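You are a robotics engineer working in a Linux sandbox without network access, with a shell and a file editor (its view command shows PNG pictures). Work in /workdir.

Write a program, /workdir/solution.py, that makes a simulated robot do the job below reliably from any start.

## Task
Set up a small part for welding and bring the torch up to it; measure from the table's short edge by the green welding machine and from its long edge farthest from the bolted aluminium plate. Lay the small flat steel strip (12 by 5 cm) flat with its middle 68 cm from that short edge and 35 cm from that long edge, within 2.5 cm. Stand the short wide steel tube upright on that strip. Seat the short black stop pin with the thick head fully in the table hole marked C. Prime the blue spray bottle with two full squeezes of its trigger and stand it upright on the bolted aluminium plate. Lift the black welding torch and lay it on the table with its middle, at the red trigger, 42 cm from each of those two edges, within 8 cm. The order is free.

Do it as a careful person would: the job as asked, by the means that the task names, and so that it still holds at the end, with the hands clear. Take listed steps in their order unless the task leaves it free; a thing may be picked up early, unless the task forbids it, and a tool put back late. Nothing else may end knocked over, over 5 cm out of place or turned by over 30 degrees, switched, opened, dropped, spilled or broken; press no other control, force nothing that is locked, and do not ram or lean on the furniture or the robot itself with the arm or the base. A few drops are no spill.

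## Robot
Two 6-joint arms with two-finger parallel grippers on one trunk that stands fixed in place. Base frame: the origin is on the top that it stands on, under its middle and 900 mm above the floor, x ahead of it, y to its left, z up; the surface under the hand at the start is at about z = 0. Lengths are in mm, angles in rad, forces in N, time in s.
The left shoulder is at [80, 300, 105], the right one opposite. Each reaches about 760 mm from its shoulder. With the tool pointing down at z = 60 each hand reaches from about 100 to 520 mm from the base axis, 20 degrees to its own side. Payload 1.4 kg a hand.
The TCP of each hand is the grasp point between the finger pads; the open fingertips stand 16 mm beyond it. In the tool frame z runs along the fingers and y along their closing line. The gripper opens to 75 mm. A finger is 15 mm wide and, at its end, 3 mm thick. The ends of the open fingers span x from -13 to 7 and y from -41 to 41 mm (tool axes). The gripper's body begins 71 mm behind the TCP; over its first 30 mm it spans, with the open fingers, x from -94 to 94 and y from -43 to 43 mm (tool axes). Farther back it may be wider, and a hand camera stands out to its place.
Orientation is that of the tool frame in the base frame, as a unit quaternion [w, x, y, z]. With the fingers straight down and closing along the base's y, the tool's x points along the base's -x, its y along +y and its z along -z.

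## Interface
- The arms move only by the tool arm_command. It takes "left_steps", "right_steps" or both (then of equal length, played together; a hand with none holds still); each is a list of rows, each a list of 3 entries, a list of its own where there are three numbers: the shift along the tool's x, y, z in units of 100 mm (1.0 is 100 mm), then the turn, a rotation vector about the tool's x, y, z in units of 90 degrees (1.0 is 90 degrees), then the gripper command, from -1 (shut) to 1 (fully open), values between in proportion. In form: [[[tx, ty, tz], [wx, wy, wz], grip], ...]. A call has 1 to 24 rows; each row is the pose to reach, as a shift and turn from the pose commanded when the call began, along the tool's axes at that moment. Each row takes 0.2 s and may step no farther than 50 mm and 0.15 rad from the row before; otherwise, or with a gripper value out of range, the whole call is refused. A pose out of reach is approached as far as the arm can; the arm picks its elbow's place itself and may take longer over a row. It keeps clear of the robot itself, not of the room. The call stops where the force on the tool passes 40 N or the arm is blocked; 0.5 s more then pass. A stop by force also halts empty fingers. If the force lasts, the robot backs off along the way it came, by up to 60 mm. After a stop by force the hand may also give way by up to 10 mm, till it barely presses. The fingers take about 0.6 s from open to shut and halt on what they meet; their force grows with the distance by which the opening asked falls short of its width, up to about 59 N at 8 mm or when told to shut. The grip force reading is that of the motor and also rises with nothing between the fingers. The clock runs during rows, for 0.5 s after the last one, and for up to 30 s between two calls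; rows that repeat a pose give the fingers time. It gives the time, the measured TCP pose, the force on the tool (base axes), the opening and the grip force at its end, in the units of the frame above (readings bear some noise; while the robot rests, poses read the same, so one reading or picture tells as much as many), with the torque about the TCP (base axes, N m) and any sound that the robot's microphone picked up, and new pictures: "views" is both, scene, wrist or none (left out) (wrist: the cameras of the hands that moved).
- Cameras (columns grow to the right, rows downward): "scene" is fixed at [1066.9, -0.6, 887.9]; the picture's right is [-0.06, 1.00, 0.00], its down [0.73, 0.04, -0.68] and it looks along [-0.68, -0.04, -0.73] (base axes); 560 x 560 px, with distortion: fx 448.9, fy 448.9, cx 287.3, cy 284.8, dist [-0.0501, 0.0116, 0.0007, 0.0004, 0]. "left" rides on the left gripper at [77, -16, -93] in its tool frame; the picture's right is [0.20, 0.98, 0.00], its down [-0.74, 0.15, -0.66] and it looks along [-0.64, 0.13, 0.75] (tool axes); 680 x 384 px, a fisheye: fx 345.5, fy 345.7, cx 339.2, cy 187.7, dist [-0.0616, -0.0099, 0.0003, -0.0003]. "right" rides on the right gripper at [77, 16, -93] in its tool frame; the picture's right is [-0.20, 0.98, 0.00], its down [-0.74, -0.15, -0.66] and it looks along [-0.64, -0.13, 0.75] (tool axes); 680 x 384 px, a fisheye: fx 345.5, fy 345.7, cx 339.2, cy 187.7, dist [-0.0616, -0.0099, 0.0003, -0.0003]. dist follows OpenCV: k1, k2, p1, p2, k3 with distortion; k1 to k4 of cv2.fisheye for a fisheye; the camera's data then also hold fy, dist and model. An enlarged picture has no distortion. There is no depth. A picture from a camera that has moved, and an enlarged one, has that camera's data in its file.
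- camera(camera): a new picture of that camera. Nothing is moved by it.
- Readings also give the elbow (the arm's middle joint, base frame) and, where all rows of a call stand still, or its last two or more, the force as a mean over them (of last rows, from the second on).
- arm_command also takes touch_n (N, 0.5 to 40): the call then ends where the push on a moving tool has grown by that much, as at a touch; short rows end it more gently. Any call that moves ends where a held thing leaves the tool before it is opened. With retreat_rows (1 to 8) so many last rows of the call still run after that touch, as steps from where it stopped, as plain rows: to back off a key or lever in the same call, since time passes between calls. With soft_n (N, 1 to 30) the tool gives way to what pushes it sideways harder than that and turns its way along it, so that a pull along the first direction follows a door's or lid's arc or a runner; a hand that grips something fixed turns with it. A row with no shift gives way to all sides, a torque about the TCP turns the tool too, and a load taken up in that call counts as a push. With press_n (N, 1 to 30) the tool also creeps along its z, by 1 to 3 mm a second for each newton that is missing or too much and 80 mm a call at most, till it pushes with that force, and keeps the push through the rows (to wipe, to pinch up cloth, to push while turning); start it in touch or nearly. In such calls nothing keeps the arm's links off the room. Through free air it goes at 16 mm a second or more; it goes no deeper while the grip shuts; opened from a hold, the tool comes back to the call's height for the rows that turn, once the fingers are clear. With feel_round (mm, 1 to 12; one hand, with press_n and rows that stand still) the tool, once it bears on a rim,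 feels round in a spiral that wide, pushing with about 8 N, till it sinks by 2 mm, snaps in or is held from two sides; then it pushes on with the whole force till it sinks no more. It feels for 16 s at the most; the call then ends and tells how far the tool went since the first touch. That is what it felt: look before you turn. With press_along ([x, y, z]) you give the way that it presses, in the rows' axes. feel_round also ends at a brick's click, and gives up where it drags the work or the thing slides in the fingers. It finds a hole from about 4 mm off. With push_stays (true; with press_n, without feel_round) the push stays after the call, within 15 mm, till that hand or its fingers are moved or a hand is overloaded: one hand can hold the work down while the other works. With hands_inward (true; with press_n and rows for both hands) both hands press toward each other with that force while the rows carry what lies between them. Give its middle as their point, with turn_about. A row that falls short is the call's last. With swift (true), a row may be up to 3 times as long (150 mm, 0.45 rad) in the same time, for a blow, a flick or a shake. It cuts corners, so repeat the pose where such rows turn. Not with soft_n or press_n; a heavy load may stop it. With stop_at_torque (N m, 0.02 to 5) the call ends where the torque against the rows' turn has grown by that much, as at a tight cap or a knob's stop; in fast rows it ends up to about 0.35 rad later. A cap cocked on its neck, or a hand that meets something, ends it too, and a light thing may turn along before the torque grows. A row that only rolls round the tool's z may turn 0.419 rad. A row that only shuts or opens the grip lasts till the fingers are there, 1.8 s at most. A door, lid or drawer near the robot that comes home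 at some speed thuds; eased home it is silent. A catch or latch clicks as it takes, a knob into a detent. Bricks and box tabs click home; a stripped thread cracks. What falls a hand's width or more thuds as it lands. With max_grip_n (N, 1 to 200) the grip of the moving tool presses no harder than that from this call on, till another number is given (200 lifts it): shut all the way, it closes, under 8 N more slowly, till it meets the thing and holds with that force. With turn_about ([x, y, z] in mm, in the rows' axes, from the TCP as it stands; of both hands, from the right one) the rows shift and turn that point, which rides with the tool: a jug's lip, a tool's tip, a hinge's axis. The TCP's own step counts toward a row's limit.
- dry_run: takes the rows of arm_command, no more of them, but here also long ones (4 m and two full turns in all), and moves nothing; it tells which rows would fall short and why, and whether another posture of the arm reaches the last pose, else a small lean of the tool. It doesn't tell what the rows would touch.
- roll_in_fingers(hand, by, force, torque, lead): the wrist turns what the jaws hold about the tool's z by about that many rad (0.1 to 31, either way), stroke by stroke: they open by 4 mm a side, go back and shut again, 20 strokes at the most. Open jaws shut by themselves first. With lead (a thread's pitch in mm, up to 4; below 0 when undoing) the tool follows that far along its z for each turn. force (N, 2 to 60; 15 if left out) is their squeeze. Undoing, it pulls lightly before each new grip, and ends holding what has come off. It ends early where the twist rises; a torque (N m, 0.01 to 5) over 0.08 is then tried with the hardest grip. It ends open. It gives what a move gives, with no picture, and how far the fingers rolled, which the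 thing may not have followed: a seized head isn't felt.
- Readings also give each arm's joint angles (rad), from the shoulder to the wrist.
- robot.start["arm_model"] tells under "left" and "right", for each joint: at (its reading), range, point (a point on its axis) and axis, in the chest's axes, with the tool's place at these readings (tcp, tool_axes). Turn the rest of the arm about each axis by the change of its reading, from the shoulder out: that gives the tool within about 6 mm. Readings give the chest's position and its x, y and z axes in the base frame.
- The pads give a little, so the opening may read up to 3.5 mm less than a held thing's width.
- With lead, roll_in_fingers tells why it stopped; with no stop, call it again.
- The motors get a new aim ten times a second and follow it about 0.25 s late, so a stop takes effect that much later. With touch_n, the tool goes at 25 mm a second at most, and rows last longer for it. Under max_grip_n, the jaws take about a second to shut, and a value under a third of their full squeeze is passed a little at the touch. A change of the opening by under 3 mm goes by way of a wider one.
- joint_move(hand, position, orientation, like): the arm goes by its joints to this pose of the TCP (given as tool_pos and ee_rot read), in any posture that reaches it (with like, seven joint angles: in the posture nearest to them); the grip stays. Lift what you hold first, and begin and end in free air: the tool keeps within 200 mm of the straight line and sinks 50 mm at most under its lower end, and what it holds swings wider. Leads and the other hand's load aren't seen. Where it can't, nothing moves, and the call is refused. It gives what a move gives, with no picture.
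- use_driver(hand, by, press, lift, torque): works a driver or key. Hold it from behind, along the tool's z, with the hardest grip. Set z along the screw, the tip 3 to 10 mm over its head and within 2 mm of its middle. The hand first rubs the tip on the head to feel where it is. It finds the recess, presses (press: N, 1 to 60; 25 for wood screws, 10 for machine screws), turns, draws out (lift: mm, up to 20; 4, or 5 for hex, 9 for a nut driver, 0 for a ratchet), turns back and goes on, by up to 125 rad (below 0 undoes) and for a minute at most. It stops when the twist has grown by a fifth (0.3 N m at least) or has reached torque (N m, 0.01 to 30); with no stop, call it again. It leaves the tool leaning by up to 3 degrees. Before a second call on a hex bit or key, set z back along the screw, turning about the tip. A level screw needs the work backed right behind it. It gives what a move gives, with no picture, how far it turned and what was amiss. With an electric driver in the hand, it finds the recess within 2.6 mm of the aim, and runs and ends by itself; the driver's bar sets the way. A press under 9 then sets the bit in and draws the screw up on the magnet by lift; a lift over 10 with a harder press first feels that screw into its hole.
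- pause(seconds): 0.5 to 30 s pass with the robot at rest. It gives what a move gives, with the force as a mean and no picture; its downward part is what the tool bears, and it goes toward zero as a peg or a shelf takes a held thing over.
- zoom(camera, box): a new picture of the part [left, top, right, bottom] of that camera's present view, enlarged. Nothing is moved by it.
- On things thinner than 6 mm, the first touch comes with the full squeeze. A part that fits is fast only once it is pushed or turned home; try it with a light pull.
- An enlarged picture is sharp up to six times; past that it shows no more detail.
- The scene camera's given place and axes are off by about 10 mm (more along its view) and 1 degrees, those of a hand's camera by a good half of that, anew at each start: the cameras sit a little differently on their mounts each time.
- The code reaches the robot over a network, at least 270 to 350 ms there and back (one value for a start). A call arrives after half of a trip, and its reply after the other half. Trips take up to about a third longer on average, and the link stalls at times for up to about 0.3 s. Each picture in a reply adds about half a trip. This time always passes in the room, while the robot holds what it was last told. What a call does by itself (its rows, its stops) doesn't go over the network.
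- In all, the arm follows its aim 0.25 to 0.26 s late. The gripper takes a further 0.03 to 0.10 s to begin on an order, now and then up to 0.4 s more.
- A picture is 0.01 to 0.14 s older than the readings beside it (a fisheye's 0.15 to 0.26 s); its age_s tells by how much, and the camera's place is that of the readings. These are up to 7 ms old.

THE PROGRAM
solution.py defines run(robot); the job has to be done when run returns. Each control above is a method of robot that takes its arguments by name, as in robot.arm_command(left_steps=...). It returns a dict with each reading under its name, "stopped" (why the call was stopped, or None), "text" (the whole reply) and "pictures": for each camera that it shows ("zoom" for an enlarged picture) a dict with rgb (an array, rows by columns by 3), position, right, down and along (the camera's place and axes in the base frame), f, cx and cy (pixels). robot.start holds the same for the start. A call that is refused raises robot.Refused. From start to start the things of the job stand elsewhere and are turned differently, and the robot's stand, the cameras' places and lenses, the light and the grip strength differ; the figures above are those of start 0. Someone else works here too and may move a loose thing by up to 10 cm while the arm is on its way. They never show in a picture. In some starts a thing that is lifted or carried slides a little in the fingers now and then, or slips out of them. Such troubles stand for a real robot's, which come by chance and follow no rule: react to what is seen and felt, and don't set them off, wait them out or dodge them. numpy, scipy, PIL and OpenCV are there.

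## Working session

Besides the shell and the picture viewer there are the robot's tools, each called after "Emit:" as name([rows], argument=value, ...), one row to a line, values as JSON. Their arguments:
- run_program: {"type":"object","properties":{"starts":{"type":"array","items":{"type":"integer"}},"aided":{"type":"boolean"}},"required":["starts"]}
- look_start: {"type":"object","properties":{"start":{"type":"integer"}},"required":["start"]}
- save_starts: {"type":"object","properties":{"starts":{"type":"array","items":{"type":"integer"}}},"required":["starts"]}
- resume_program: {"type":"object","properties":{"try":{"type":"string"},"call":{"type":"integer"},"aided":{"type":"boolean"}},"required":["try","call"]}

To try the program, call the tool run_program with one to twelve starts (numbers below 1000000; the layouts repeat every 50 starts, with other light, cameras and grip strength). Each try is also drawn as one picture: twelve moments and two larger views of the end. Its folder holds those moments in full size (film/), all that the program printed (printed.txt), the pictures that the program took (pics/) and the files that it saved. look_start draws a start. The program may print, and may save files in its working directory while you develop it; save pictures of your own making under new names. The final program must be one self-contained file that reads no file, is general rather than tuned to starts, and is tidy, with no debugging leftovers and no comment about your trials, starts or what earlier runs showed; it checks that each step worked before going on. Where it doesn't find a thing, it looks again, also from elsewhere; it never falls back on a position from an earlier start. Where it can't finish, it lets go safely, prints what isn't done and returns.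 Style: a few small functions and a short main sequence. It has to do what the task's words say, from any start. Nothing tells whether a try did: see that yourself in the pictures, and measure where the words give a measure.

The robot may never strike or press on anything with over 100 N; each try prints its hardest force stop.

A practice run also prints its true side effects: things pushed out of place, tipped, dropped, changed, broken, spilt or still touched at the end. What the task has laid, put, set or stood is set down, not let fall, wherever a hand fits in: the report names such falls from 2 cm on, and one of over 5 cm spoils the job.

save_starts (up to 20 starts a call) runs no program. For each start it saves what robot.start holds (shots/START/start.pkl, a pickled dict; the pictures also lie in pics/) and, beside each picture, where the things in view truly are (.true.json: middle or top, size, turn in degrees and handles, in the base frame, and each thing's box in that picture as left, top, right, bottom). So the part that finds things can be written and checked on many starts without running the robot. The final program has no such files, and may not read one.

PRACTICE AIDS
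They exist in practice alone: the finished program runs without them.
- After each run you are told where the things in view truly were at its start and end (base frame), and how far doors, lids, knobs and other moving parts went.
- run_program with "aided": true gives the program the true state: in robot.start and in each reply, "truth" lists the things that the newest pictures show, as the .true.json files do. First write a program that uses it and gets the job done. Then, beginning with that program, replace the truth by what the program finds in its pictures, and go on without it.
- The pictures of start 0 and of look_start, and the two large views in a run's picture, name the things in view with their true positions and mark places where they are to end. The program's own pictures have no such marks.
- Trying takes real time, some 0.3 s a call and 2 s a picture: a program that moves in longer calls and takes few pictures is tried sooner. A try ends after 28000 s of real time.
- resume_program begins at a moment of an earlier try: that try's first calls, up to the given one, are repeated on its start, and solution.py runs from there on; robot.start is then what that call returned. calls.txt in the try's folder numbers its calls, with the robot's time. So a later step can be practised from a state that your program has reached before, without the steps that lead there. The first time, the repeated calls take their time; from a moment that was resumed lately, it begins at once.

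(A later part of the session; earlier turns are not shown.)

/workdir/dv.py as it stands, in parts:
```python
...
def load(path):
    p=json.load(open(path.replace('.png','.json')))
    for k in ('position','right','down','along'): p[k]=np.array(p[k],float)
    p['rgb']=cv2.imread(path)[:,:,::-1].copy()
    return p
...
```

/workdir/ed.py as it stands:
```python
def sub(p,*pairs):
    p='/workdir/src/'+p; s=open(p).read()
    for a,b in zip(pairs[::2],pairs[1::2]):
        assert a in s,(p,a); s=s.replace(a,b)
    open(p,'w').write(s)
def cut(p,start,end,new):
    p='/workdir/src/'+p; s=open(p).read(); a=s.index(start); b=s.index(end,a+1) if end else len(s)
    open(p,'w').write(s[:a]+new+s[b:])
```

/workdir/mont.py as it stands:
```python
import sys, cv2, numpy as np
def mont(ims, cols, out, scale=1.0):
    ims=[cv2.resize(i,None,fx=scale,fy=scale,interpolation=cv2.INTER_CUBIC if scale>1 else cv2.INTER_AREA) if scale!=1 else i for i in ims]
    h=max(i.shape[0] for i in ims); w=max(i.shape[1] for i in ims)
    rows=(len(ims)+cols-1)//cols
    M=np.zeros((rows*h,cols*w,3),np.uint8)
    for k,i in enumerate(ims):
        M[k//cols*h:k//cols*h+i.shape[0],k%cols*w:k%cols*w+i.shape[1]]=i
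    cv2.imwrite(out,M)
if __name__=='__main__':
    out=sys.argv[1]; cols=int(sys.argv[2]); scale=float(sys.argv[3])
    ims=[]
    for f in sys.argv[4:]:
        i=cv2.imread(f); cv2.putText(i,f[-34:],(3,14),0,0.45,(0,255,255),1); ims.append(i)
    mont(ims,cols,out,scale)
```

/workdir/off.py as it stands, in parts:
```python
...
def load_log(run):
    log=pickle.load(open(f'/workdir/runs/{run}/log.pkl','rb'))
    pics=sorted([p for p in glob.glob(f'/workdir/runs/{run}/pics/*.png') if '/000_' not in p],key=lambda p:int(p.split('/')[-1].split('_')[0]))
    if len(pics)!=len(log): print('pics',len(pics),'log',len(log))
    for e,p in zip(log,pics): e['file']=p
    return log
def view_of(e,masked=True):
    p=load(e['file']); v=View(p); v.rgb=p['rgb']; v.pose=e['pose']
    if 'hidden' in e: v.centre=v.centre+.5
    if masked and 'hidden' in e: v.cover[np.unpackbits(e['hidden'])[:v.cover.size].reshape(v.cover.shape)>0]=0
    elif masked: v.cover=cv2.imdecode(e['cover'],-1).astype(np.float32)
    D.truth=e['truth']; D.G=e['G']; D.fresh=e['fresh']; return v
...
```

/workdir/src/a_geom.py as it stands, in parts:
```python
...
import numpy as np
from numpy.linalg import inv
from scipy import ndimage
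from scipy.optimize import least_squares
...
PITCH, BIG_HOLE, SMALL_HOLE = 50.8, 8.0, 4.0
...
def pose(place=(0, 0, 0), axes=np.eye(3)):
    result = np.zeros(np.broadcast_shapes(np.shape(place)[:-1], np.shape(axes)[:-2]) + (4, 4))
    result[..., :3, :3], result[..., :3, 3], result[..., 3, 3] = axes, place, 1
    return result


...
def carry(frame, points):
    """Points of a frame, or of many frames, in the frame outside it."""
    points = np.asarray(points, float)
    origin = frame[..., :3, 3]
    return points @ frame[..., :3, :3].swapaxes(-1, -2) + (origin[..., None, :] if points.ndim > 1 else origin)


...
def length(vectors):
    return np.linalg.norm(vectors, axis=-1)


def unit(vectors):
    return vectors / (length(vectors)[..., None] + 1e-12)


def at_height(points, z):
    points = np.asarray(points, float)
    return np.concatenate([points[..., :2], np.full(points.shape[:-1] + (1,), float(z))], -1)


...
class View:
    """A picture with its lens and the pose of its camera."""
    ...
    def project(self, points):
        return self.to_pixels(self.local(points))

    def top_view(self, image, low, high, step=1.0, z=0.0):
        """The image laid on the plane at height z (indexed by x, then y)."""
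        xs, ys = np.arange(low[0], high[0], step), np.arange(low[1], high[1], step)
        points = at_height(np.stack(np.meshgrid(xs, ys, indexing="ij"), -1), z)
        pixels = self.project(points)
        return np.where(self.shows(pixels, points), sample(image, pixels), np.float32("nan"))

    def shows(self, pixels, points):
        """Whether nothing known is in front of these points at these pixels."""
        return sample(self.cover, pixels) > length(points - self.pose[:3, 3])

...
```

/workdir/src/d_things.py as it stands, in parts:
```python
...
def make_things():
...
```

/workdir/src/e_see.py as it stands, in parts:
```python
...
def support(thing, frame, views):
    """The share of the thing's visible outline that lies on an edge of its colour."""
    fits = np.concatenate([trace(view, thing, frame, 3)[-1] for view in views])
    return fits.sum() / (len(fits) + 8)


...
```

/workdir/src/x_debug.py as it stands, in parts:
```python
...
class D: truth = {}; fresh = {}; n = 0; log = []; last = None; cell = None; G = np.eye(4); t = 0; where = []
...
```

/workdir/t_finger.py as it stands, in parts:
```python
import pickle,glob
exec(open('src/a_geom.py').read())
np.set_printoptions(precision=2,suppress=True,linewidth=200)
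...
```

View /workdir/viz/a.png

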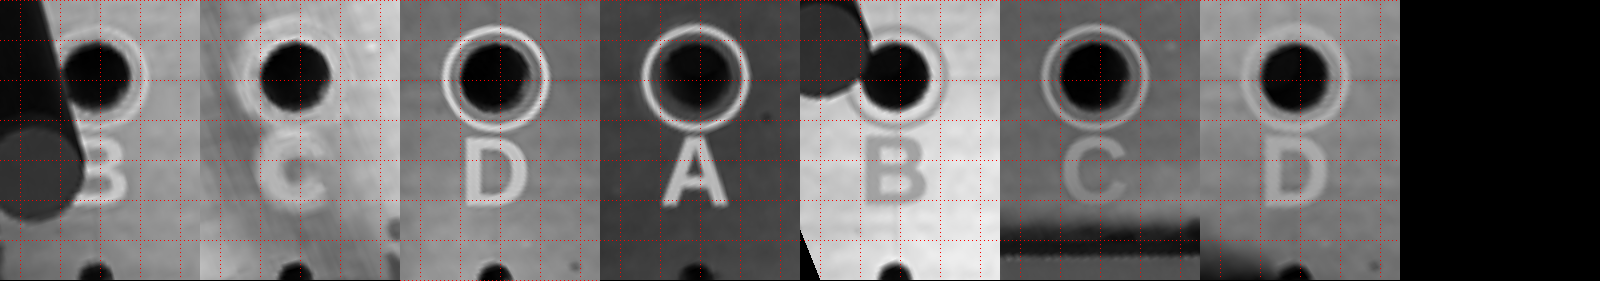

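```bash
cd /workdir; grep -h -B1 -A2 'heard' runs/014_*/printed.txt | cut -c1-100 | grep -v '^--' | head -24
cat > src/e_table.py <<'E'


# ---------------------------------------------------------------- the table, its plate and its marked hole

TABLE_HOLES = (18, 24)


def grid_points(low, counts):
    return at_height(np.moveaxis(np.indices(counts), 0, -1) * PITCH + low[:2], 0)


def find_table(view, nodes):
    """The places of all the table's holes, and which of them were seen."""
    grid = grid_points(np.full(2, -40 * PITCH), (81, 81))
    seen = length(grid[..., None, :] - nodes).min(-1) < 1
    score = np.where(seen, 1, -0.1 * view.shows(view.project(grid), grid))
    sums = sliding_window_view(score, TABLE_HOLES).sum((2, 3))
    i, j = np.unravel_index(sums.argmax(), sums.shape)
    window = np.s_[i:i + TABLE_HOLES[0], j:j + TABLE_HOLES[1]]
    return grid[window], seen[window]


def find_plate(plate, views, holes, seen):
    """The plate is bolted square over a patch of holes; gives the pose at which its outline shows best."""
    hidden = sliding_window_view(seen, (5, 5)).sum((2, 3)) <= 2
    frames = [pose(middle) for middle in holes[2:-2, 2:-2][hidden]]
    return max(frames, key=lambda frame: support(plate, frame, views), default=None)


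def likeness(patch, pattern, where):
    """Correlation of a patch with a pattern, after any even change of light across it is taken out."""
    where = where & np.isfinite(patch)
    if where.sum() < 150:
        return 0.0
    light = np.c_[np.argwhere(where), np.ones(where.sum())]
    both = np.c_[patch[where], pattern[where]]
    one, other = unit((both - light @ np.linalg.lstsq(light, both, rcond=None)[0]).T)
    return one @ other


def marked_c(view, hole):
    """How well the view shows a painted ring round this hole with a letter C beside it."""
    x, y = np.mgrid[-36:37, -36:37]
    patch = view.top_view(view.log.mean(2), hole[:2] - 36, hole[:2] + 36.5)
    radius, letter_radius = np.hypot(x, y), np.hypot((x + 23.5) / 1.1, y)
    ring = likeness(patch, np.exp(-0.5 * (radius - 12.4) ** 2), abs(radius - 13) < 3)
    if abs(ring) < 0.45:
        return 0.0
    closed = np.clip(2.4 - abs(letter_radius - 6.3), 0, 1)
    letter, field = closed * np.clip(abs(x + 23.5) + np.where(y < 0, -2, 1), 0, 1), (abs(x + 24) < 10) & (abs(y) < 11)
    scores = [[likeness(np.sign(ring) * np.rot90(patch, k), shape, field) for shape in (letter, closed)] for k in range(4)]
    return max(as_c * (as_c > as_o) for as_c, as_o in scores)
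E
python3 - <<'E'
from ed import *
sub('a_geom.py','from numpy.linalg import inv\n','from numpy.lib.stride_tricks import sliding_window_view\nfrom numpy.linalg import inv\n')
E
cat > t_f.py <<'E'
from off import *
pl=make_things()['plate']; bad=0
for r,P_,n,G,dy,O in pickle.load(open('scenes.pkl','rb')):
    s=View(load(r+'/pics/000_scene.png')); s.pose=P_
    holes,seen=find_table(s,n); e=holes[0,-1]-G-(-74.6,574.6+dy,0)
    hidden = sliding_window_view(seen, (5, 5)).sum((2, 3)) <= 2
    c=sorted([(support(pl,pose(m),[s]),length(m-G-(585.8,-35+dy,0))) for m in holes[2:-2,2:-2][hidden]])[::-1]
    print(r[-3:],length(e).round(),len(c),' '.join('%.2f(%.0f)'%a for a in c[:3]),end=' | ' )
E
cat > t_g.py <<'E'
from off import *
for r in sorted(glob.glob('runs/016_*')):
    log=load_log(r[5:]); V=[view_of(e) for e in log]; dy=log[0]['truth']['welding table']['top'][1]+10; C=carry(D.G,(331.8,-187.4+dy,0)); t0=time.time()
    H=[h for h in grid_points(C-(4*PITCH,6*PITCH,0),(9,17)).reshape(-1,3) if round(h.sum()/PITCH)%2==0]
    S=np.array([[marked_c(v,h) for v in V] for h in H]); k=np.argmin(length(np.array(H)-C)); np.set_printoptions(precision=2)
    print(r[-2:],S[k],'others %.2f'%np.delete(S,k,0).max(),'%.1fs'%(time.time()-t0))
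E
python3 t_f.py > /tmp/1 & python3 t_g.py; wait; cat /tmp/1
```

```text
#70 135s locate bottle 0.6701906451999187 [ 6.3 -0.7  2.7] yaw -2.0 tilt 0
   #74 heard click
#74 142s shut 45.8
#77 145s squeezed False [15.3 -0.7  1.7] yaw -2.0 tilt 2
   #79 heard click
#79 149s shut 47.9
#82 153s squeezed True [20.3  1.3 -0.3] yaw -3.0 tilt 6
#46 97s locate bottle 0.5596880538983773 [ 2.8 -3.7  3.4] yaw 6.4 tilt 1
   #51 heard click
#51 105s shut 52.5
#54 108s squeezed True [ 7.8 -2.7  3.4] yaw 9.4 tilt 0
   #56 heard click
#56 112s shut 52.5
#59 115s squeezed True [ 5.8 -5.7  3.4] yaw 14.4 tilt 0
52 [0.   0.54 0.3  0.   0.   0.   0.   0.   0.  ] others 0.24 10.2s
53 [0. 0. 0. 0. 0. 0. 0. 0. 0. 0.] others 0.61 9.6s
54 [0.8  0.79 0.   0.78 0.   0.   0.   0.   0.   0.  ] others 0.49 10.2s
58 [0.   0.75 0.   0.85 0.   0.   0.   0.   0.   0.  ] others 0.25 9.7s
60 [0.   0.1  0.4  0.39 0.   0.   0.   0.26 0.   0.23] others 0.37 9.7s
64 [0. 0. 0. 0. 0. 0. 0. 0. 0. 0.] others 0.22 9.2s
66 [0.   0.   0.   0.33 0.   0.   0.   0.41 0.   0.  ] others 0.62 8.4s
68 [0.   0.78 0.   0.87 0.   0.   0.   0.66 0.   0.  ] others 0.31 7.6s
71 [0.87 0.74 0.32 0.79 0.   0.   0.   0.   0.   0.  ] others 0.16 7.7s
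73 [0.   0.38 0.08 0.08 0.   0.   0.   0.   0.   0.  ] others 0.23 6.9s
75 [0.9  0.72 0.32 0.81 0.27 0.   0.   0.88 0.   0.91] others 0.59 7.2s
79 [0.32 0.4  0.   0.43 0.   0.   0.   0.37 0.   0.  ] others 0.59 7.0s
s/0 0.0 3 0.48(0) 0.19(620) 0.13(662) | s/1 0.0 1 0.44(0) | s/2 0.0 3 0.44(0) 0.12(722) 0.10(683) | s/3 0.0 4 0.62(0) 0.33(518) 0.18(549) | s/4 0.0 14 0.43(0) 0.32(547) 0.27(51) | s/5 0.0 4 0.41(0) 0.27(579) 0.26(503) | s/6 0.0 1 0.42(0) | s/7 0.0 4 0.49(0) 0.34(540) 0.29(579) | s/8 0.0 7 0.47(0) 0.23(579) 0.21(540) | s/9 0.0 6 0.50(0) 0.28(51) 0.28(102) | /10 0.0 5 0.46(0) 0.20(651) 0.20(691) | /11 0.0 4 0.49(0) 0.24(540) 0.23(503) | /12 0.0 3 0.45(0) 0.20(579) 0.19(620) | /13 0.0 9 0.43(0) 0.18(102) 0.17(51) | /14 0.0 1 0.56(0) | /15 0.0 6 0.46(0) 0.36(508) 0.28(468) | /16 0.0 16 0.38(0) 0.36(51) 0.31(51) | /17 0.0 6 0.44(0) 0.30(503) 0.27(579) | /18 0.0 13 0.35(0) 0.30(397) 0.26(431) | /19 0.0 1 0.44(0) | /20 0.0 3 0.53(0) 0.22(503) 0.22(547) | /21 0.0 1 0.56(0) | /22 0.0 9 0.50(0) 0.28(51) 0.26(102) | /23 0.0 8 0.35(518) 0.25(437) 0.23(0) | /24 0.0 10 0.46(0) 0.29(683) 0.24(651) | /25 0.0 1 0.58(0) | /26 0.0 3 0.41(0) 0.28(540) 0.27(579) | /27 0.0 5 0.42(0) 0.25(503) 0.24(540) | /28 0.0 16 0.45(0) 0.21(511) 0.19(518) | /29 0.0 2 0.45(0) 0.25(468) | t52 0.0 5 0.51(0) 0.12(457) 0.07(468) | t53 0.0 24 0.39(0) 0.31(359) 0.30(547) | t54 0.0 8 0.46(0) 0.31(51) 0.17(72) | t58 0.0 7 0.52(0) 0.25(575) 0.13(457) | t60 0.0 4 0.50(0) 0.18(651) 0.17(612) | t64 0.0 1 0.51(0) | t66 0.0 7 0.43(0) 0.30(575) 0.29(612) | t68 0.0 9 0.37(0) 0.31(397) 0.28(431) | t71 0.0 3 0.40(0) 0.26(540) 0.24(579) | t73 0.0 14 0.52(0) 0.36(479) 0.29(508) | t75 0.0 31 0.36(0) 0.34(359) 0.31(356) | t79 0.0 1 0.47(0) | 
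```

```bash
cd /workdir && ls -la . src && cat build.sh && wc -l src/*.py
```

```text
.:
total 492
drwxr-xr-x  9 agent agent   4096 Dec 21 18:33 .
drwxr-xr-x 22 root  root    4096 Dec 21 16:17 ..
drwxr-xr-x  2 agent agent   4096 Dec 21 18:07 __pycache__
-rwxr-xr-x  1 agent agent    147 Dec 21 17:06 build.sh
-rw-r--r--  1 agent agent   1403 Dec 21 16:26 dv.py
-rw-r--r--  1 agent agent    340 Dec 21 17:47 ed.py
-rw-r--r--  1 agent agent    728 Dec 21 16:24 mont.py
-rw-r--r--  1 agent agent   2574 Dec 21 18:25 off.py
drwxr-xr-x  2 agent agent   4096 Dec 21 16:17 pics
drwxr-xr-x 34 agent agent   4096 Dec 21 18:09 runs
-rw-r--r--  1 agent agent 287950 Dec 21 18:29 scenes.pkl
drwxr-xr-x 32 agent agent   4096 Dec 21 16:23 shots
-rw-r--r--  1 agent agent  57219 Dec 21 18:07 solution.py
drwxr-xr-x  2 agent agent   4096 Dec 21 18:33 src
drwxr-xr-x  3 agent agent   4096 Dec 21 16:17 start0
-rw-r--r--  1 agent agent    189 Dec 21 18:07 t_a.py
-rw-r--r--  1 agent agent    573 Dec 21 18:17 t_b.py
-rw-r--r--  1 agent agent   1159 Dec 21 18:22 t_c.py
-rw-r--r--  1 agent agent    938 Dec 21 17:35 t_cover.py
-rw-r--r--  1 agent agent    890 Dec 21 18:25 t_d.py
-rw-r--r--  1 agent agent    664 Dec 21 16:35 t_det.py
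-rw-r--r--  1 agent agent    913 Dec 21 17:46 t_dry.py
-rw-r--r--  1 agent agent    983 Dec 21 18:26 t_e.py
-rw-r--r--  1 agent agent    499 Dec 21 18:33 t_f.py
-rw-r--r--  1 agent agent   3169 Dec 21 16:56 t_finger.py
-rw-r--r--  1 agent agent    528 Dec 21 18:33 t_g.py
-rw-r--r--  1 agent agent   1818 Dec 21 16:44 t_grip.py
-rw-r--r--  1 agent agent    477 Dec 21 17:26 t_grips.py
-rw-r--r--  1 agent agent    483 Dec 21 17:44 t_log.py
-rw-r--r--  1 agent agent   1658 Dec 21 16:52 t_meas.py
-rw-r--r--  1 agent agent   1888 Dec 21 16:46 t_model.py
-rw-r--r--  1 agent agent   1093 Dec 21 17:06 t_mount.py
-rw-r--r--  1 agent agent   1834 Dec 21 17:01 t_over.py
-rw-r--r--  1 agent agent    822 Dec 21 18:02 t_pin.py
-rw-r--r--  1 agent agent   1827 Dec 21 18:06 t_pin2.py
-rw-r--r--  1 agent agent   1046 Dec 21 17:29 t_reach.py
-rw-r--r--  1 agent agent   1084 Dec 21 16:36 t_reg.py
-rw-r--r--  1 agent agent   1082 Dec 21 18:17 t_search.py
drwxr-xr-x  2 agent agent   4096 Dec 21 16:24 viz

src:
total 108
drwxr-xr-x 2 agent agent 4096 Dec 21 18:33 .
drwxr-xr-x 9 agent agent 4096 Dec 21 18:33 ..
-rw-r--r-- 1 agent agent 6691 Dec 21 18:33 a_geom.py
-rw-r--r-- 1 agent agent 5643 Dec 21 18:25 b_grid.py
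-rw-r--r-- 1 agent agent 5176 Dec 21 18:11 c_kin.py
-rw-r--r-- 1 agent agent 7154 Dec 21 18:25 d_things.py
-rw-r--r-- 1 agent agent 9864 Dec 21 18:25 e_see.py
-rw-r--r-- 1 agent agent 2378 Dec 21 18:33 e_table.py
-rw-r--r-- 1 agent agent 6791 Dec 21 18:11 f_hand.py
-rw-r--r-- 1 agent agent 1693 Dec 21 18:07 g_cell.py
-rw-r--r-- 1 agent agent 5576 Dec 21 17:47 h_plan.py
-rw-r--r-- 1 agent agent  264 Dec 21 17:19 i_find.py
-rw-r--r-- 1 agent agent 2718 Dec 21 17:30 j_handle.py
-rw-r--r-- 1 agent agent 1214 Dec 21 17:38 k_steps.py
-rw-r--r-- 1 agent agent 4881 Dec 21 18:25 x_debug.py
-rw-r--r-- 1 agent agent 2026 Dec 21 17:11 x_exp.py
-rw-r--r-- 1 agent agent  809 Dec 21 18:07 y_exp.py
-rw-r--r-- 1 agent agent  979 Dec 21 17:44 z_dry.py
#!/bin/bash
# ./build.sh [extra dev part ...] -> solution.py
cd /workdir; cat src/[a-w]_*.py "$@" > solution.py; python3 -m py_compile solution.py
  169 src/a_geom.py
  103 src/b_grid.py
   97 src/c_kin.py
  126 src/d_things.py
  190 src/e_see.py
   52 src/e_table.py
  133 src/f_hand.py
   35 src/g_cell.py
  113 src/h_plan.py
    6 src/i_find.py
   82 src/j_handle.py
   29 src/k_steps.py
   73 src/x_debug.py
   39 src/x_exp.py
   17 src/y_exp.py
   16 src/z_dry.py
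 1280 total
```

```bash
cd /workdir && cat src/a_geom.py src/b_grid.py src/c_kin.py
```

```text
"""Set up a small part for welding on a fixture table and bring the torch up to it.

The grid of holes in the table is the common ruler: every picture is registered on it, which
gives the true place of the camera, and so of the fingers and of the things in view.
Lengths are in mm, angles in rad; a pose is a 4 x 4 matrix in the base frame.
"""
from collections import namedtuple
from copy import copy
from itertools import product

import cv2
import numpy as np
from numpy.lib.stride_tricks import sliding_window_view
from numpy.linalg import inv
from scipy import ndimage
from scipy.optimize import least_squares
from scipy.spatial import ConvexHull
from scipy.spatial.transform import Rotation

PITCH, BIG_HOLE, SMALL_HOLE = 50.8, 8.0, 4.0


# ---------------------------------------------------------------- geometry

def turn(vector):
    vector = np.asarray(vector, float)
    return Rotation.from_rotvec(vector.reshape(-1, 3)).as_matrix().reshape(vector.shape + (3,))


def turn_of(matrix):
    return Rotation.from_matrix(matrix.reshape(-1, 3, 3)).as_rotvec().reshape(matrix.shape[:-1])


def pose(place=(0, 0, 0), axes=np.eye(3)):
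    result = np.zeros(np.broadcast_shapes(np.shape(place)[:-1], np.shape(axes)[:-2]) + (4, 4))
    result[..., :3, :3], result[..., :3, 3], result[..., 3, 3] = axes, place, 1
    return result


def upright(x, y, z=0.0, yaw=0.0):
    return pose((x, y, z), turn((0, 0, yaw)))


def yaw_of(frame):
    return np.arctan2(frame[1, 0], frame[0, 0])


def carry(frame, points):
    """Points of a frame, or of many frames, in the frame outside it."""
    points = np.asarray(points, float)
    origin = frame[..., :3, 3]
    return points @ frame[..., :3, :3].swapaxes(-1, -2) + (origin[..., None, :] if points.ndim > 1 else origin)


def nudged(frame, change):
    """The frame shifted by change[:3] and turned on the spot by change[3:], in outer axes."""
    change = np.asarray(change, float)
    return pose(frame[..., :3, 3] + change[..., :3], turn(change[..., 3:]) @ frame[..., :3, :3])


def raised(frame, height):
    return pose((0, 0, height)) @ frame


def backed(tool, distance):
    return tool @ pose((0, 0, -distance))


def gap(start, end):
    """The change that nudges start into end."""
    spin = end[..., :3, :3] @ start[..., :3, :3].swapaxes(-1, -2)
    return np.concatenate([end[..., :3, 3] - start[..., :3, 3], turn_of(spin)], -1)


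def between(start, end, shares):
    """Poses at these shares of the straight way from start to end."""
    return nudged(start, np.asarray(shares, float)[:, None] * gap(start, end))


def length(vectors):
    return np.linalg.norm(vectors, axis=-1)


def unit(vectors):
    return vectors / (length(vectors)[..., None] + 1e-12)


def at_height(points, z):
    points = np.asarray(points, float)
    return np.concatenate([points[..., :2], np.full(points.shape[:-1] + (1,), float(z))], -1)


def circle(radius, count=24):
    angles = np.arange(count) * 2 * np.pi / count
    return radius * np.c_[np.cos(angles), np.sin(angles)]


def sample(image, pixels):
    """Bilinear samples of an image; NaN outside it."""
    flat = np.nan_to_num(pixels, nan=-9).astype(np.float32).reshape(-1, 2)
    rows = np.pad(flat, ((0, 1024 - len(flat) % 1024), (0, 0))).reshape(-1, 1024, 2)
    values = cv2.remap(image, rows, None, cv2.INTER_LINEAR, borderValue=(np.nan,) * 4)
    return values.reshape(-1, *image.shape[2:])[:len(flat)].reshape(pixels.shape[:-1] + image.shape[2:])


# ---------------------------------------------------------------- pictures

class View:
    """A picture with its lens and the pose of its camera."""

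    def __init__(self, picture):
        self.log = np.log(cv2.GaussianBlur(picture["rgb"].astype(np.float32), (0, 0), 0.7) + 12)
        self.table_colour = np.median(self.log.reshape(-1, 3), 0)
        axes = np.c_[picture["right"], picture["down"], picture["along"]]
        self.told = pose(picture["position"], Rotation.from_matrix(axes).as_matrix())
        self.pose, self.doubt = self.told, None
        self.cover = np.full(self.log.shape[:2], 1e4, np.float32)
        self.focus = np.array([picture["f"], picture.get("fy", picture["f"])])
        self.centre = np.array([picture["cx"], picture["cy"]]) - 0.5
        self.model, self.dist = picture.get("model"), picture.get("dist")

    def to_pixels(self, local):
        """Pixels of points that are given in the camera's axes."""
        x, y, z = np.moveaxis(local, -1, 0)
        k = self.dist
        if self.model == "fisheye":
            side = np.hypot(x, y) + 1e-9
            angle = np.arctan2(side, z)
            scale = angle * np.polyval([k[3], k[2], k[1], k[0], 1], angle ** 2) / side
            scale = np.where(angle < 1.1, scale, np.nan)
            return np.stack([x * scale, y * scale], -1) * self.focus + self.centre
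        z = np.where(z > 0.5 * np.hypot(x, y), z, np.nan)
        a, b = x / z, y / z
        if self.model:
            r = a * a + b * b
            scale = np.polyval([k[4], k[1], k[0], 1], r)
            a, b = (a * scale + 2 * k[2] * a * b + k[3] * (r + 2 * a * a),
                    b * scale + 2 * k[3] * a * b + k[2] * (r + 2 * b * b))
        return np.stack([a, b], -1) * self.focus + self.centre

    def local(self, points):
        return (np.asarray(points, float) - self.pose[:3, 3]) @ self.pose[:3, :3]

    def project(self, points):
        return self.to_pixels(self.local(points))

    def top_view(self, image, low, high, step=1.0, z=0.0):
        """The image laid on the plane at height z (indexed by x, then y)."""
        xs, ys = np.arange(low[0], high[0], step), np.arange(low[1], high[1], step)
        points = at_height(np.stack(np.meshgrid(xs, ys, indexing="ij"), -1), z)
        pixels = self.project(points)
        return np.where(self.shows(pixels, points), sample(image, pixels), np.float32("nan"))

    def shows(self, pixels, points):
        """Whether nothing known is in front of these points at these pixels."""
        return sample(self.cover, pixels) > length(points - self.pose[:3, 3])

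    def without(self, bodies):
        """The view with what lies behind these convex bodies (sets of points) left out."""
        rest = copy(self)
        rest.cover = self.cover.copy()
        for points in bodies:
            pixels = self.project(points)
            pixels = pixels[np.isfinite(pixels).all(1)]
            if len(pixels) > 2:
                hull = cv2.convexHull(pixels.round().astype(np.int32))
                covered = cv2.fillConvexPoly(np.zeros(self.cover.shape, np.uint8), hull, 1) > 0
                rest.cover[covered] = np.minimum(rest.cover[covered], length(self.local(points)).min())
        return rest


# ---------------------------------------------------------------- the grid of holes

def rim_response(flat, radius):
    """How well a dark disc of this radius (in cells) fits at each cell of a top view."""
    along_x, along_y = (np.nan_to_num(g) for g in np.gradient(flat))
    weight = 1 / (np.hypot(along_x, along_y) + 0.06)
    reach = np.arange(-int(radius) - 3, int(radius) + 4)
    x, y = np.meshgrid(reach, reach, indexing="ij")
    distance = np.hypot(x, y) + 1e-6
    ring = np.exp(-0.5 * ((distance - radius) / 0.8) ** 2)
    ring /= ring.sum() * distance
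    return (cv2.filter2D(along_x * weight, -1, (ring * x).astype(np.float32))
            + cv2.filter2D(along_y * weight, -1, (ring * y).astype(np.float32)))


def peaks_of(response, least, apart):
    """Cells (with fractions) of the local maxima."""
    peaks = (response == ndimage.maximum_filter(response, apart)) & (response > least)
    i, j = np.array(np.nonzero(peaks[1:-1, 1:-1])) + 1
    sides = (response[i - 1, j], response[i + 1, j]), (response[i, j - 1], response[i, j + 1])
    shifts = [0.5 * (a - b) / np.minimum(a + b - 2 * response[i, j], -1e-6) for a, b in sides]
    return np.c_[i + shifts[0], j + shifts[1]]


def find_holes(view):
    """Middles of the holes in view, by the view's present pose, and which of them are big."""
    eye, ahead = view.pose[:3, 3], view.pose[:3, 2]
    half = np.clip(2.4 * eye[2], 350, 800)
    low = eye[:2] + ahead[:2] * eye[2] / max(-ahead[2], 0.6) - half
    flat = view.top_view(view.log.mean(2), low, low + 2 * half)
    holes, big = [], []
    for radius in (BIG_HOLE, SMALL_HOLE):
        cells = peaks_of(rim_response(flat, radius), 0.2, 21)
        core, middle, rim, around = (sample(flat, (cells[:, None] + circle(r))[..., ::-1]) for r in (2, 6, 9, radius + 7))
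        level = np.median(around, 1)
        depth = level - np.minimum(core.mean(1), middle.mean(1))
        alone = (depth > 0.12) & (level - around.min(1) < 0.55 * depth) & (level - rim.mean(1) < 0.55 * depth)
        wide = level - middle.mean(1) > 0.55 * depth
        near = np.linalg.norm(cells + low - eye[:2], axis=1) < 3.5 * eye[2]
        holes += list(cells[alone & near & (wide == (radius == BIG_HOLE))] + low)
        big += [radius == BIG_HOLE] * (len(holes) - len(big))
    return at_height(np.reshape(holes, (-1, 2)), 0), np.array(big, bool)


def on_table(eye, rays):
    return eye[:2] - rays[..., :2] * eye[2] / np.minimum(rays[..., 2:], -1e-3)


def grid_locks(view, holes, yaws, count=6):
    """Camera poses, near the present one, that put these holes on a square grid through the origin."""
    eye = view.pose[:3, 3]
    reach = np.linalg.norm(holes - eye, axis=1)
    rays = holes[np.argsort(reach)[:70]] - eye
    tilts = np.radians(np.linspace(-1, 1, 15) * (8 if eye[2] < 600 else 3.5))
    turns = turn(np.array(list(product(tilts, tilts, yaws))))
    rays = rays @ turns.transpose(0, 2, 1)
    rises = np.array([-18, -12, -6, 0, 6, 12, 18])
    waves = [on_table(eye + (0, 0, rise), rays).astype(np.float32) * np.float32(2 * np.pi / PITCH) for rise in rises]
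    sums = np.array([np.cos(wave).sum(1) + 1j * np.sin(wave).sum(1) for wave in waves])
    order = np.argsort(-np.abs(sums).sum(2), axis=None)[:count]
    return [pose(eye + (*(-np.angle(sums[r, t]) * PITCH / (2 * np.pi)), rises[r]), turns[t] @ view.pose[:3, :3])
            for r, t in zip(*np.unravel_index(order, sums.shape[:2]))]


def fit_to_holes(start, rays, slack):
    """Refine a camera pose on rays to holes (camera axes); gives it, the holes' nodes, which fit, and its covariance."""
    rays = rays / np.linalg.norm(rays, axis=1, keepdims=True)
    hits = on_table(start[:3, 3], rays @ start[:3, :3].T)
    nodes = at_height(np.round(hits / PITCH) * PITCH, 0)
    near = np.linalg.norm(hits - nodes[:, :2], axis=1) < slack

    def misses(change):
        frame = nudged(start, change)
        to_nodes = nodes - frame[:3, 3]
        distance = np.linalg.norm(to_nodes, axis=1, keepdims=True)
        return (to_nodes / distance - rays @ frame[:3, :3].T) / (0.0015 + 0.25 / distance)

    fit = least_squares(lambda change: np.r_[misses(change)[near].ravel(), change[:3] / 30, change[3:] / 0.15],
                        np.zeros(6), loss="soft_l1" if slack > 5 else "cauchy", x_scale=[1, 1, 1, 0.004, 0.004, 0.004])
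    return nudged(start, fit.x), nodes, length(misses(fit.x)) < 1.5, inv(fit.jac.T @ fit.jac)


def register(view, most_yaw=7.5, most_shift=36):
    """Correct the view's pose on a grid with a big hole at the origin; gives the holes matched, none if it fails."""
    guess, yaws = view.pose, np.radians(np.arange(-most_yaw, most_yaw + 0.1, 1.5))
    holes, big = find_holes(view)
    if len(holes) < 8:
        return holes[:0]
    rays = view.local(holes)
    fits = [fit_to_holes(fit_to_holes(lock, rays, 12)[0], rays, 5) for lock in grid_locks(view, holes, yaws)]
    view.pose = max(fits, key=lambda fit: fit[2].sum())[0]
    holes, big = find_holes(view)
    rays = view.local(holes)
    found, nodes, fitting, doubt = fit_to_holes(fit_to_holes(view.pose, rays, 5)[0], rays, 3)
    odd = np.mean(np.r_[(np.round(nodes.sum(1) / PITCH) % 2 == big)[fitting], 0.5]) > 0.5
    shifts = [PITCH * np.array([i, j, 0]) for i, j in product(range(-2, 3), repeat=2) if (i + j) % 2 == odd]
    shift = min(shifts, key=lambda s: np.linalg.norm(found[:3, 3] + s - guess[:3, 3]))
    found[:3, 3] += shift
    good = fitting.sum() >= max(9, 0.4 * len(holes)) and length(gap(guess, found)[:3]) < most_shift
    view.pose, view.doubt = (found, doubt) if good else (guess, None)
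    return nodes[fitting] + shift if good else holes[:0]


# ---------------------------------------------------------------- the robot's build

FOOT = np.array([60, 300, 0])
LINKS = np.array([(20, 0, 105), (0, 0, 264), (-60, 0, 245), (0, 0, 74), (0, 0, 0), (43.5, 0, 166.5)])
JOINT_AXES = np.eye(3)[[2, 1, 1, 1, 0, 2]]
JOINT_LOW = np.array([-2.5, -1.53, 0.04, -1.535, -1.535, -2.055])
JOINT_HIGH = np.array([2.5, 2.05, 3.05, 1.535, 1.535, 2.055])
WIDE_OPEN, FINGERTIP = 75.0, 16.0
# One finger as its camera sees it, with y counted outward from the pad.
FINGER_OUTLINE = np.array([(7, 18, -40), (7, 11.5, -25), (7, 6.3, -10), (7, 4.8, 0), (7, 3.3, 8), (7, 2.2, 13.5),
                           (4.5, 2.6, 16), (-3.5, 0.5, 16), (-8, 0, 8), (-15, 0, 0), (-22.1, 0, -10), (-30.2, 0, -22)])
# Slices of one finger: z, the x of its slanted edge, its thickness.
FINGER_SLICES = [(14.5, -6, 3), (8, -12, 3.6), (0, -19, 5), (-10, -28, 7), (-22, -40, 12), (-36, -58, 18), (-52, -97, 27)]


def links(joints):
    """Poses of the arm's links from its foot out, for one or many sets of joint angles; the last is the tool's."""
    spins = turn(JOINT_AXES * np.asarray(joints)[..., None])
    frames = pose((spins @ LINKS[..., None])[..., 0], spins)
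    for k in range(1, 6):
        frames[..., k, :, :] = frames[..., k - 1, :, :] @ frames[..., k, :, :]
    return frames


def joints_for(tool):
    """Joint angles that reach a tool pose (given from the arm's foot) with the elbow up."""
    x, y, z = np.moveaxis(carry(tool, -LINKS[5]), -1, 0)
    swing = np.arctan2(y, x)
    axes = turn(-swing[..., None] * JOINT_AXES[0]) @ tool[..., :3, :3]
    pitch = np.arctan2(axes[..., 0, 2], axes[..., 2, 2]) % (2 * np.pi)
    bend = -np.arcsin(np.clip(axes[..., 1, 2], -1, 1))
    roll = np.arctan2(axes[..., 1, 0], axes[..., 1, 1])
    out = np.hypot(x, y) - LINKS[0, 0] - LINKS[3, 2] * np.sin(pitch)
    up = z - LINKS[0, 2] - LINKS[3, 2] * np.cos(pitch)
    upper, fore = length(LINKS[1:3])
    cosine = np.clip((out ** 2 + up ** 2 - upper ** 2 - fore ** 2) / (2 * upper * fore), -1, 1)
    fold = np.arccos(cosine)
    shoulder = np.arctan2(out, up) - np.arctan2(fore * np.sin(fold), upper + fore * cosine)
    elbow = fold - np.arctan2(LINKS[2, 0], LINKS[2, 2])
    return np.stack([swing, shoulder, elbow, pitch - shoulder - elbow, bend, roll], -1)


def joint_room(joints):
    """How far the joints are from their ends, and the elbow from being stretched."""
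    return np.minimum(np.minimum(joints - JOINT_LOW, JOINT_HIGH - joints).min(-1), joints[..., 2] - 0.5)


def gravity_torques(frames, load):
    """Rough torques (N m) about the joints that bear the weight of the hand and of its load (kg)."""
    tool = frames[..., 5, :, :]
    torques = np.zeros(frames.shape[:-2])
    for mass, place in ((1.0, carry(tool, (-43, 0, -110))), (load, tool[..., :3, 3])):
        for k in range(1, 5):
            moment = np.cross(place - frames[..., k - 1, :3, 3], (0, 0, -0.00981)) * mass
            torques[..., k] += (moment * (frames[..., k, :3, :3] @ JOINT_AXES[k])).sum(-1)
    return torques


def tools_at(places, headings, leans):
    """Tool poses of all these kinds: fingers down and closing across the heading, then leaned to point along it."""
    return np.array([pose(place, turn((0, 0, heading)) @ turn((0, np.pi - lean, 0)))
                     for place, heading, lean in product(places, headings, leans)])


def fingers(opening, margin):
    """The ends and the roots of the two fingers and their rail, as convex sets of points in the tool frame."""
    rings = np.array([[(x, opening / 2 + y, z + margin) for x in (edge - margin, 7 + margin) for y in (-margin, thick + margin)]
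                      for z, edge, thick in FINGER_SLICES])
    pieces = [rings[:5].reshape(-1, 3), rings[4:].reshape(-1, 3)]
    return pieces + [piece * (1, -1, 1) for piece in pieces] + [np.array(list(product((-99, 6), range(-70, 71, 20), (-75, -68))))]


def hand_balls(side, opening):
    """Balls (x, y, z, radius) in the tool frame that fill the fingers, the gripper and its camera."""
    balls = [(78, -16 * side, -94, 22), (45, -10 * side, -104, 14), (15, -5 * side, -112, 14)]
    balls += [(-43.5, 0, z, 33) for z in (-105, -135, -165)] + [(-84, 0, -95, 18)]
    balls += [(x, y, -74, 15) for x in (-82, -57, -31, -6) for y in (-33, -11, 11, 33)]
    for (z, edge, thick), sign in product(FINGER_SLICES, (-1, 1)):
        xs = np.linspace(edge + thick / 2, 7 - thick / 2, 2 + int((7 - edge - thick) / max(thick, 8)))
        balls += [(x, sign * (opening + thick) / 2, z, thick / 2) for x in xs]
    return np.array(balls, float)


def arm_balls(frames):
    """Balls that fill the wrist and the forearm, for one or many postures."""
    wrist = carry(frames[..., 3, :, :], [(-70, 0, 0), (-45, 0, 25), (0, 0, -74)])
    forearm = carry(frames[..., 2, :, :], [(0, 0, -60), (0, 0, -120), (0, 0, -180)])
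    return np.concatenate([wrist, forearm], -2), np.array([40, 34, 44, 34, 34, 34])


def to_segment(points, start, end):
    along = (end - start)[..., None, :]
    points = points - start[..., None, :]
    share = np.clip((points * along).sum(-1) / (along ** 2).sum(-1), 0, 1)
    return length(points - share[..., None] * along)
```

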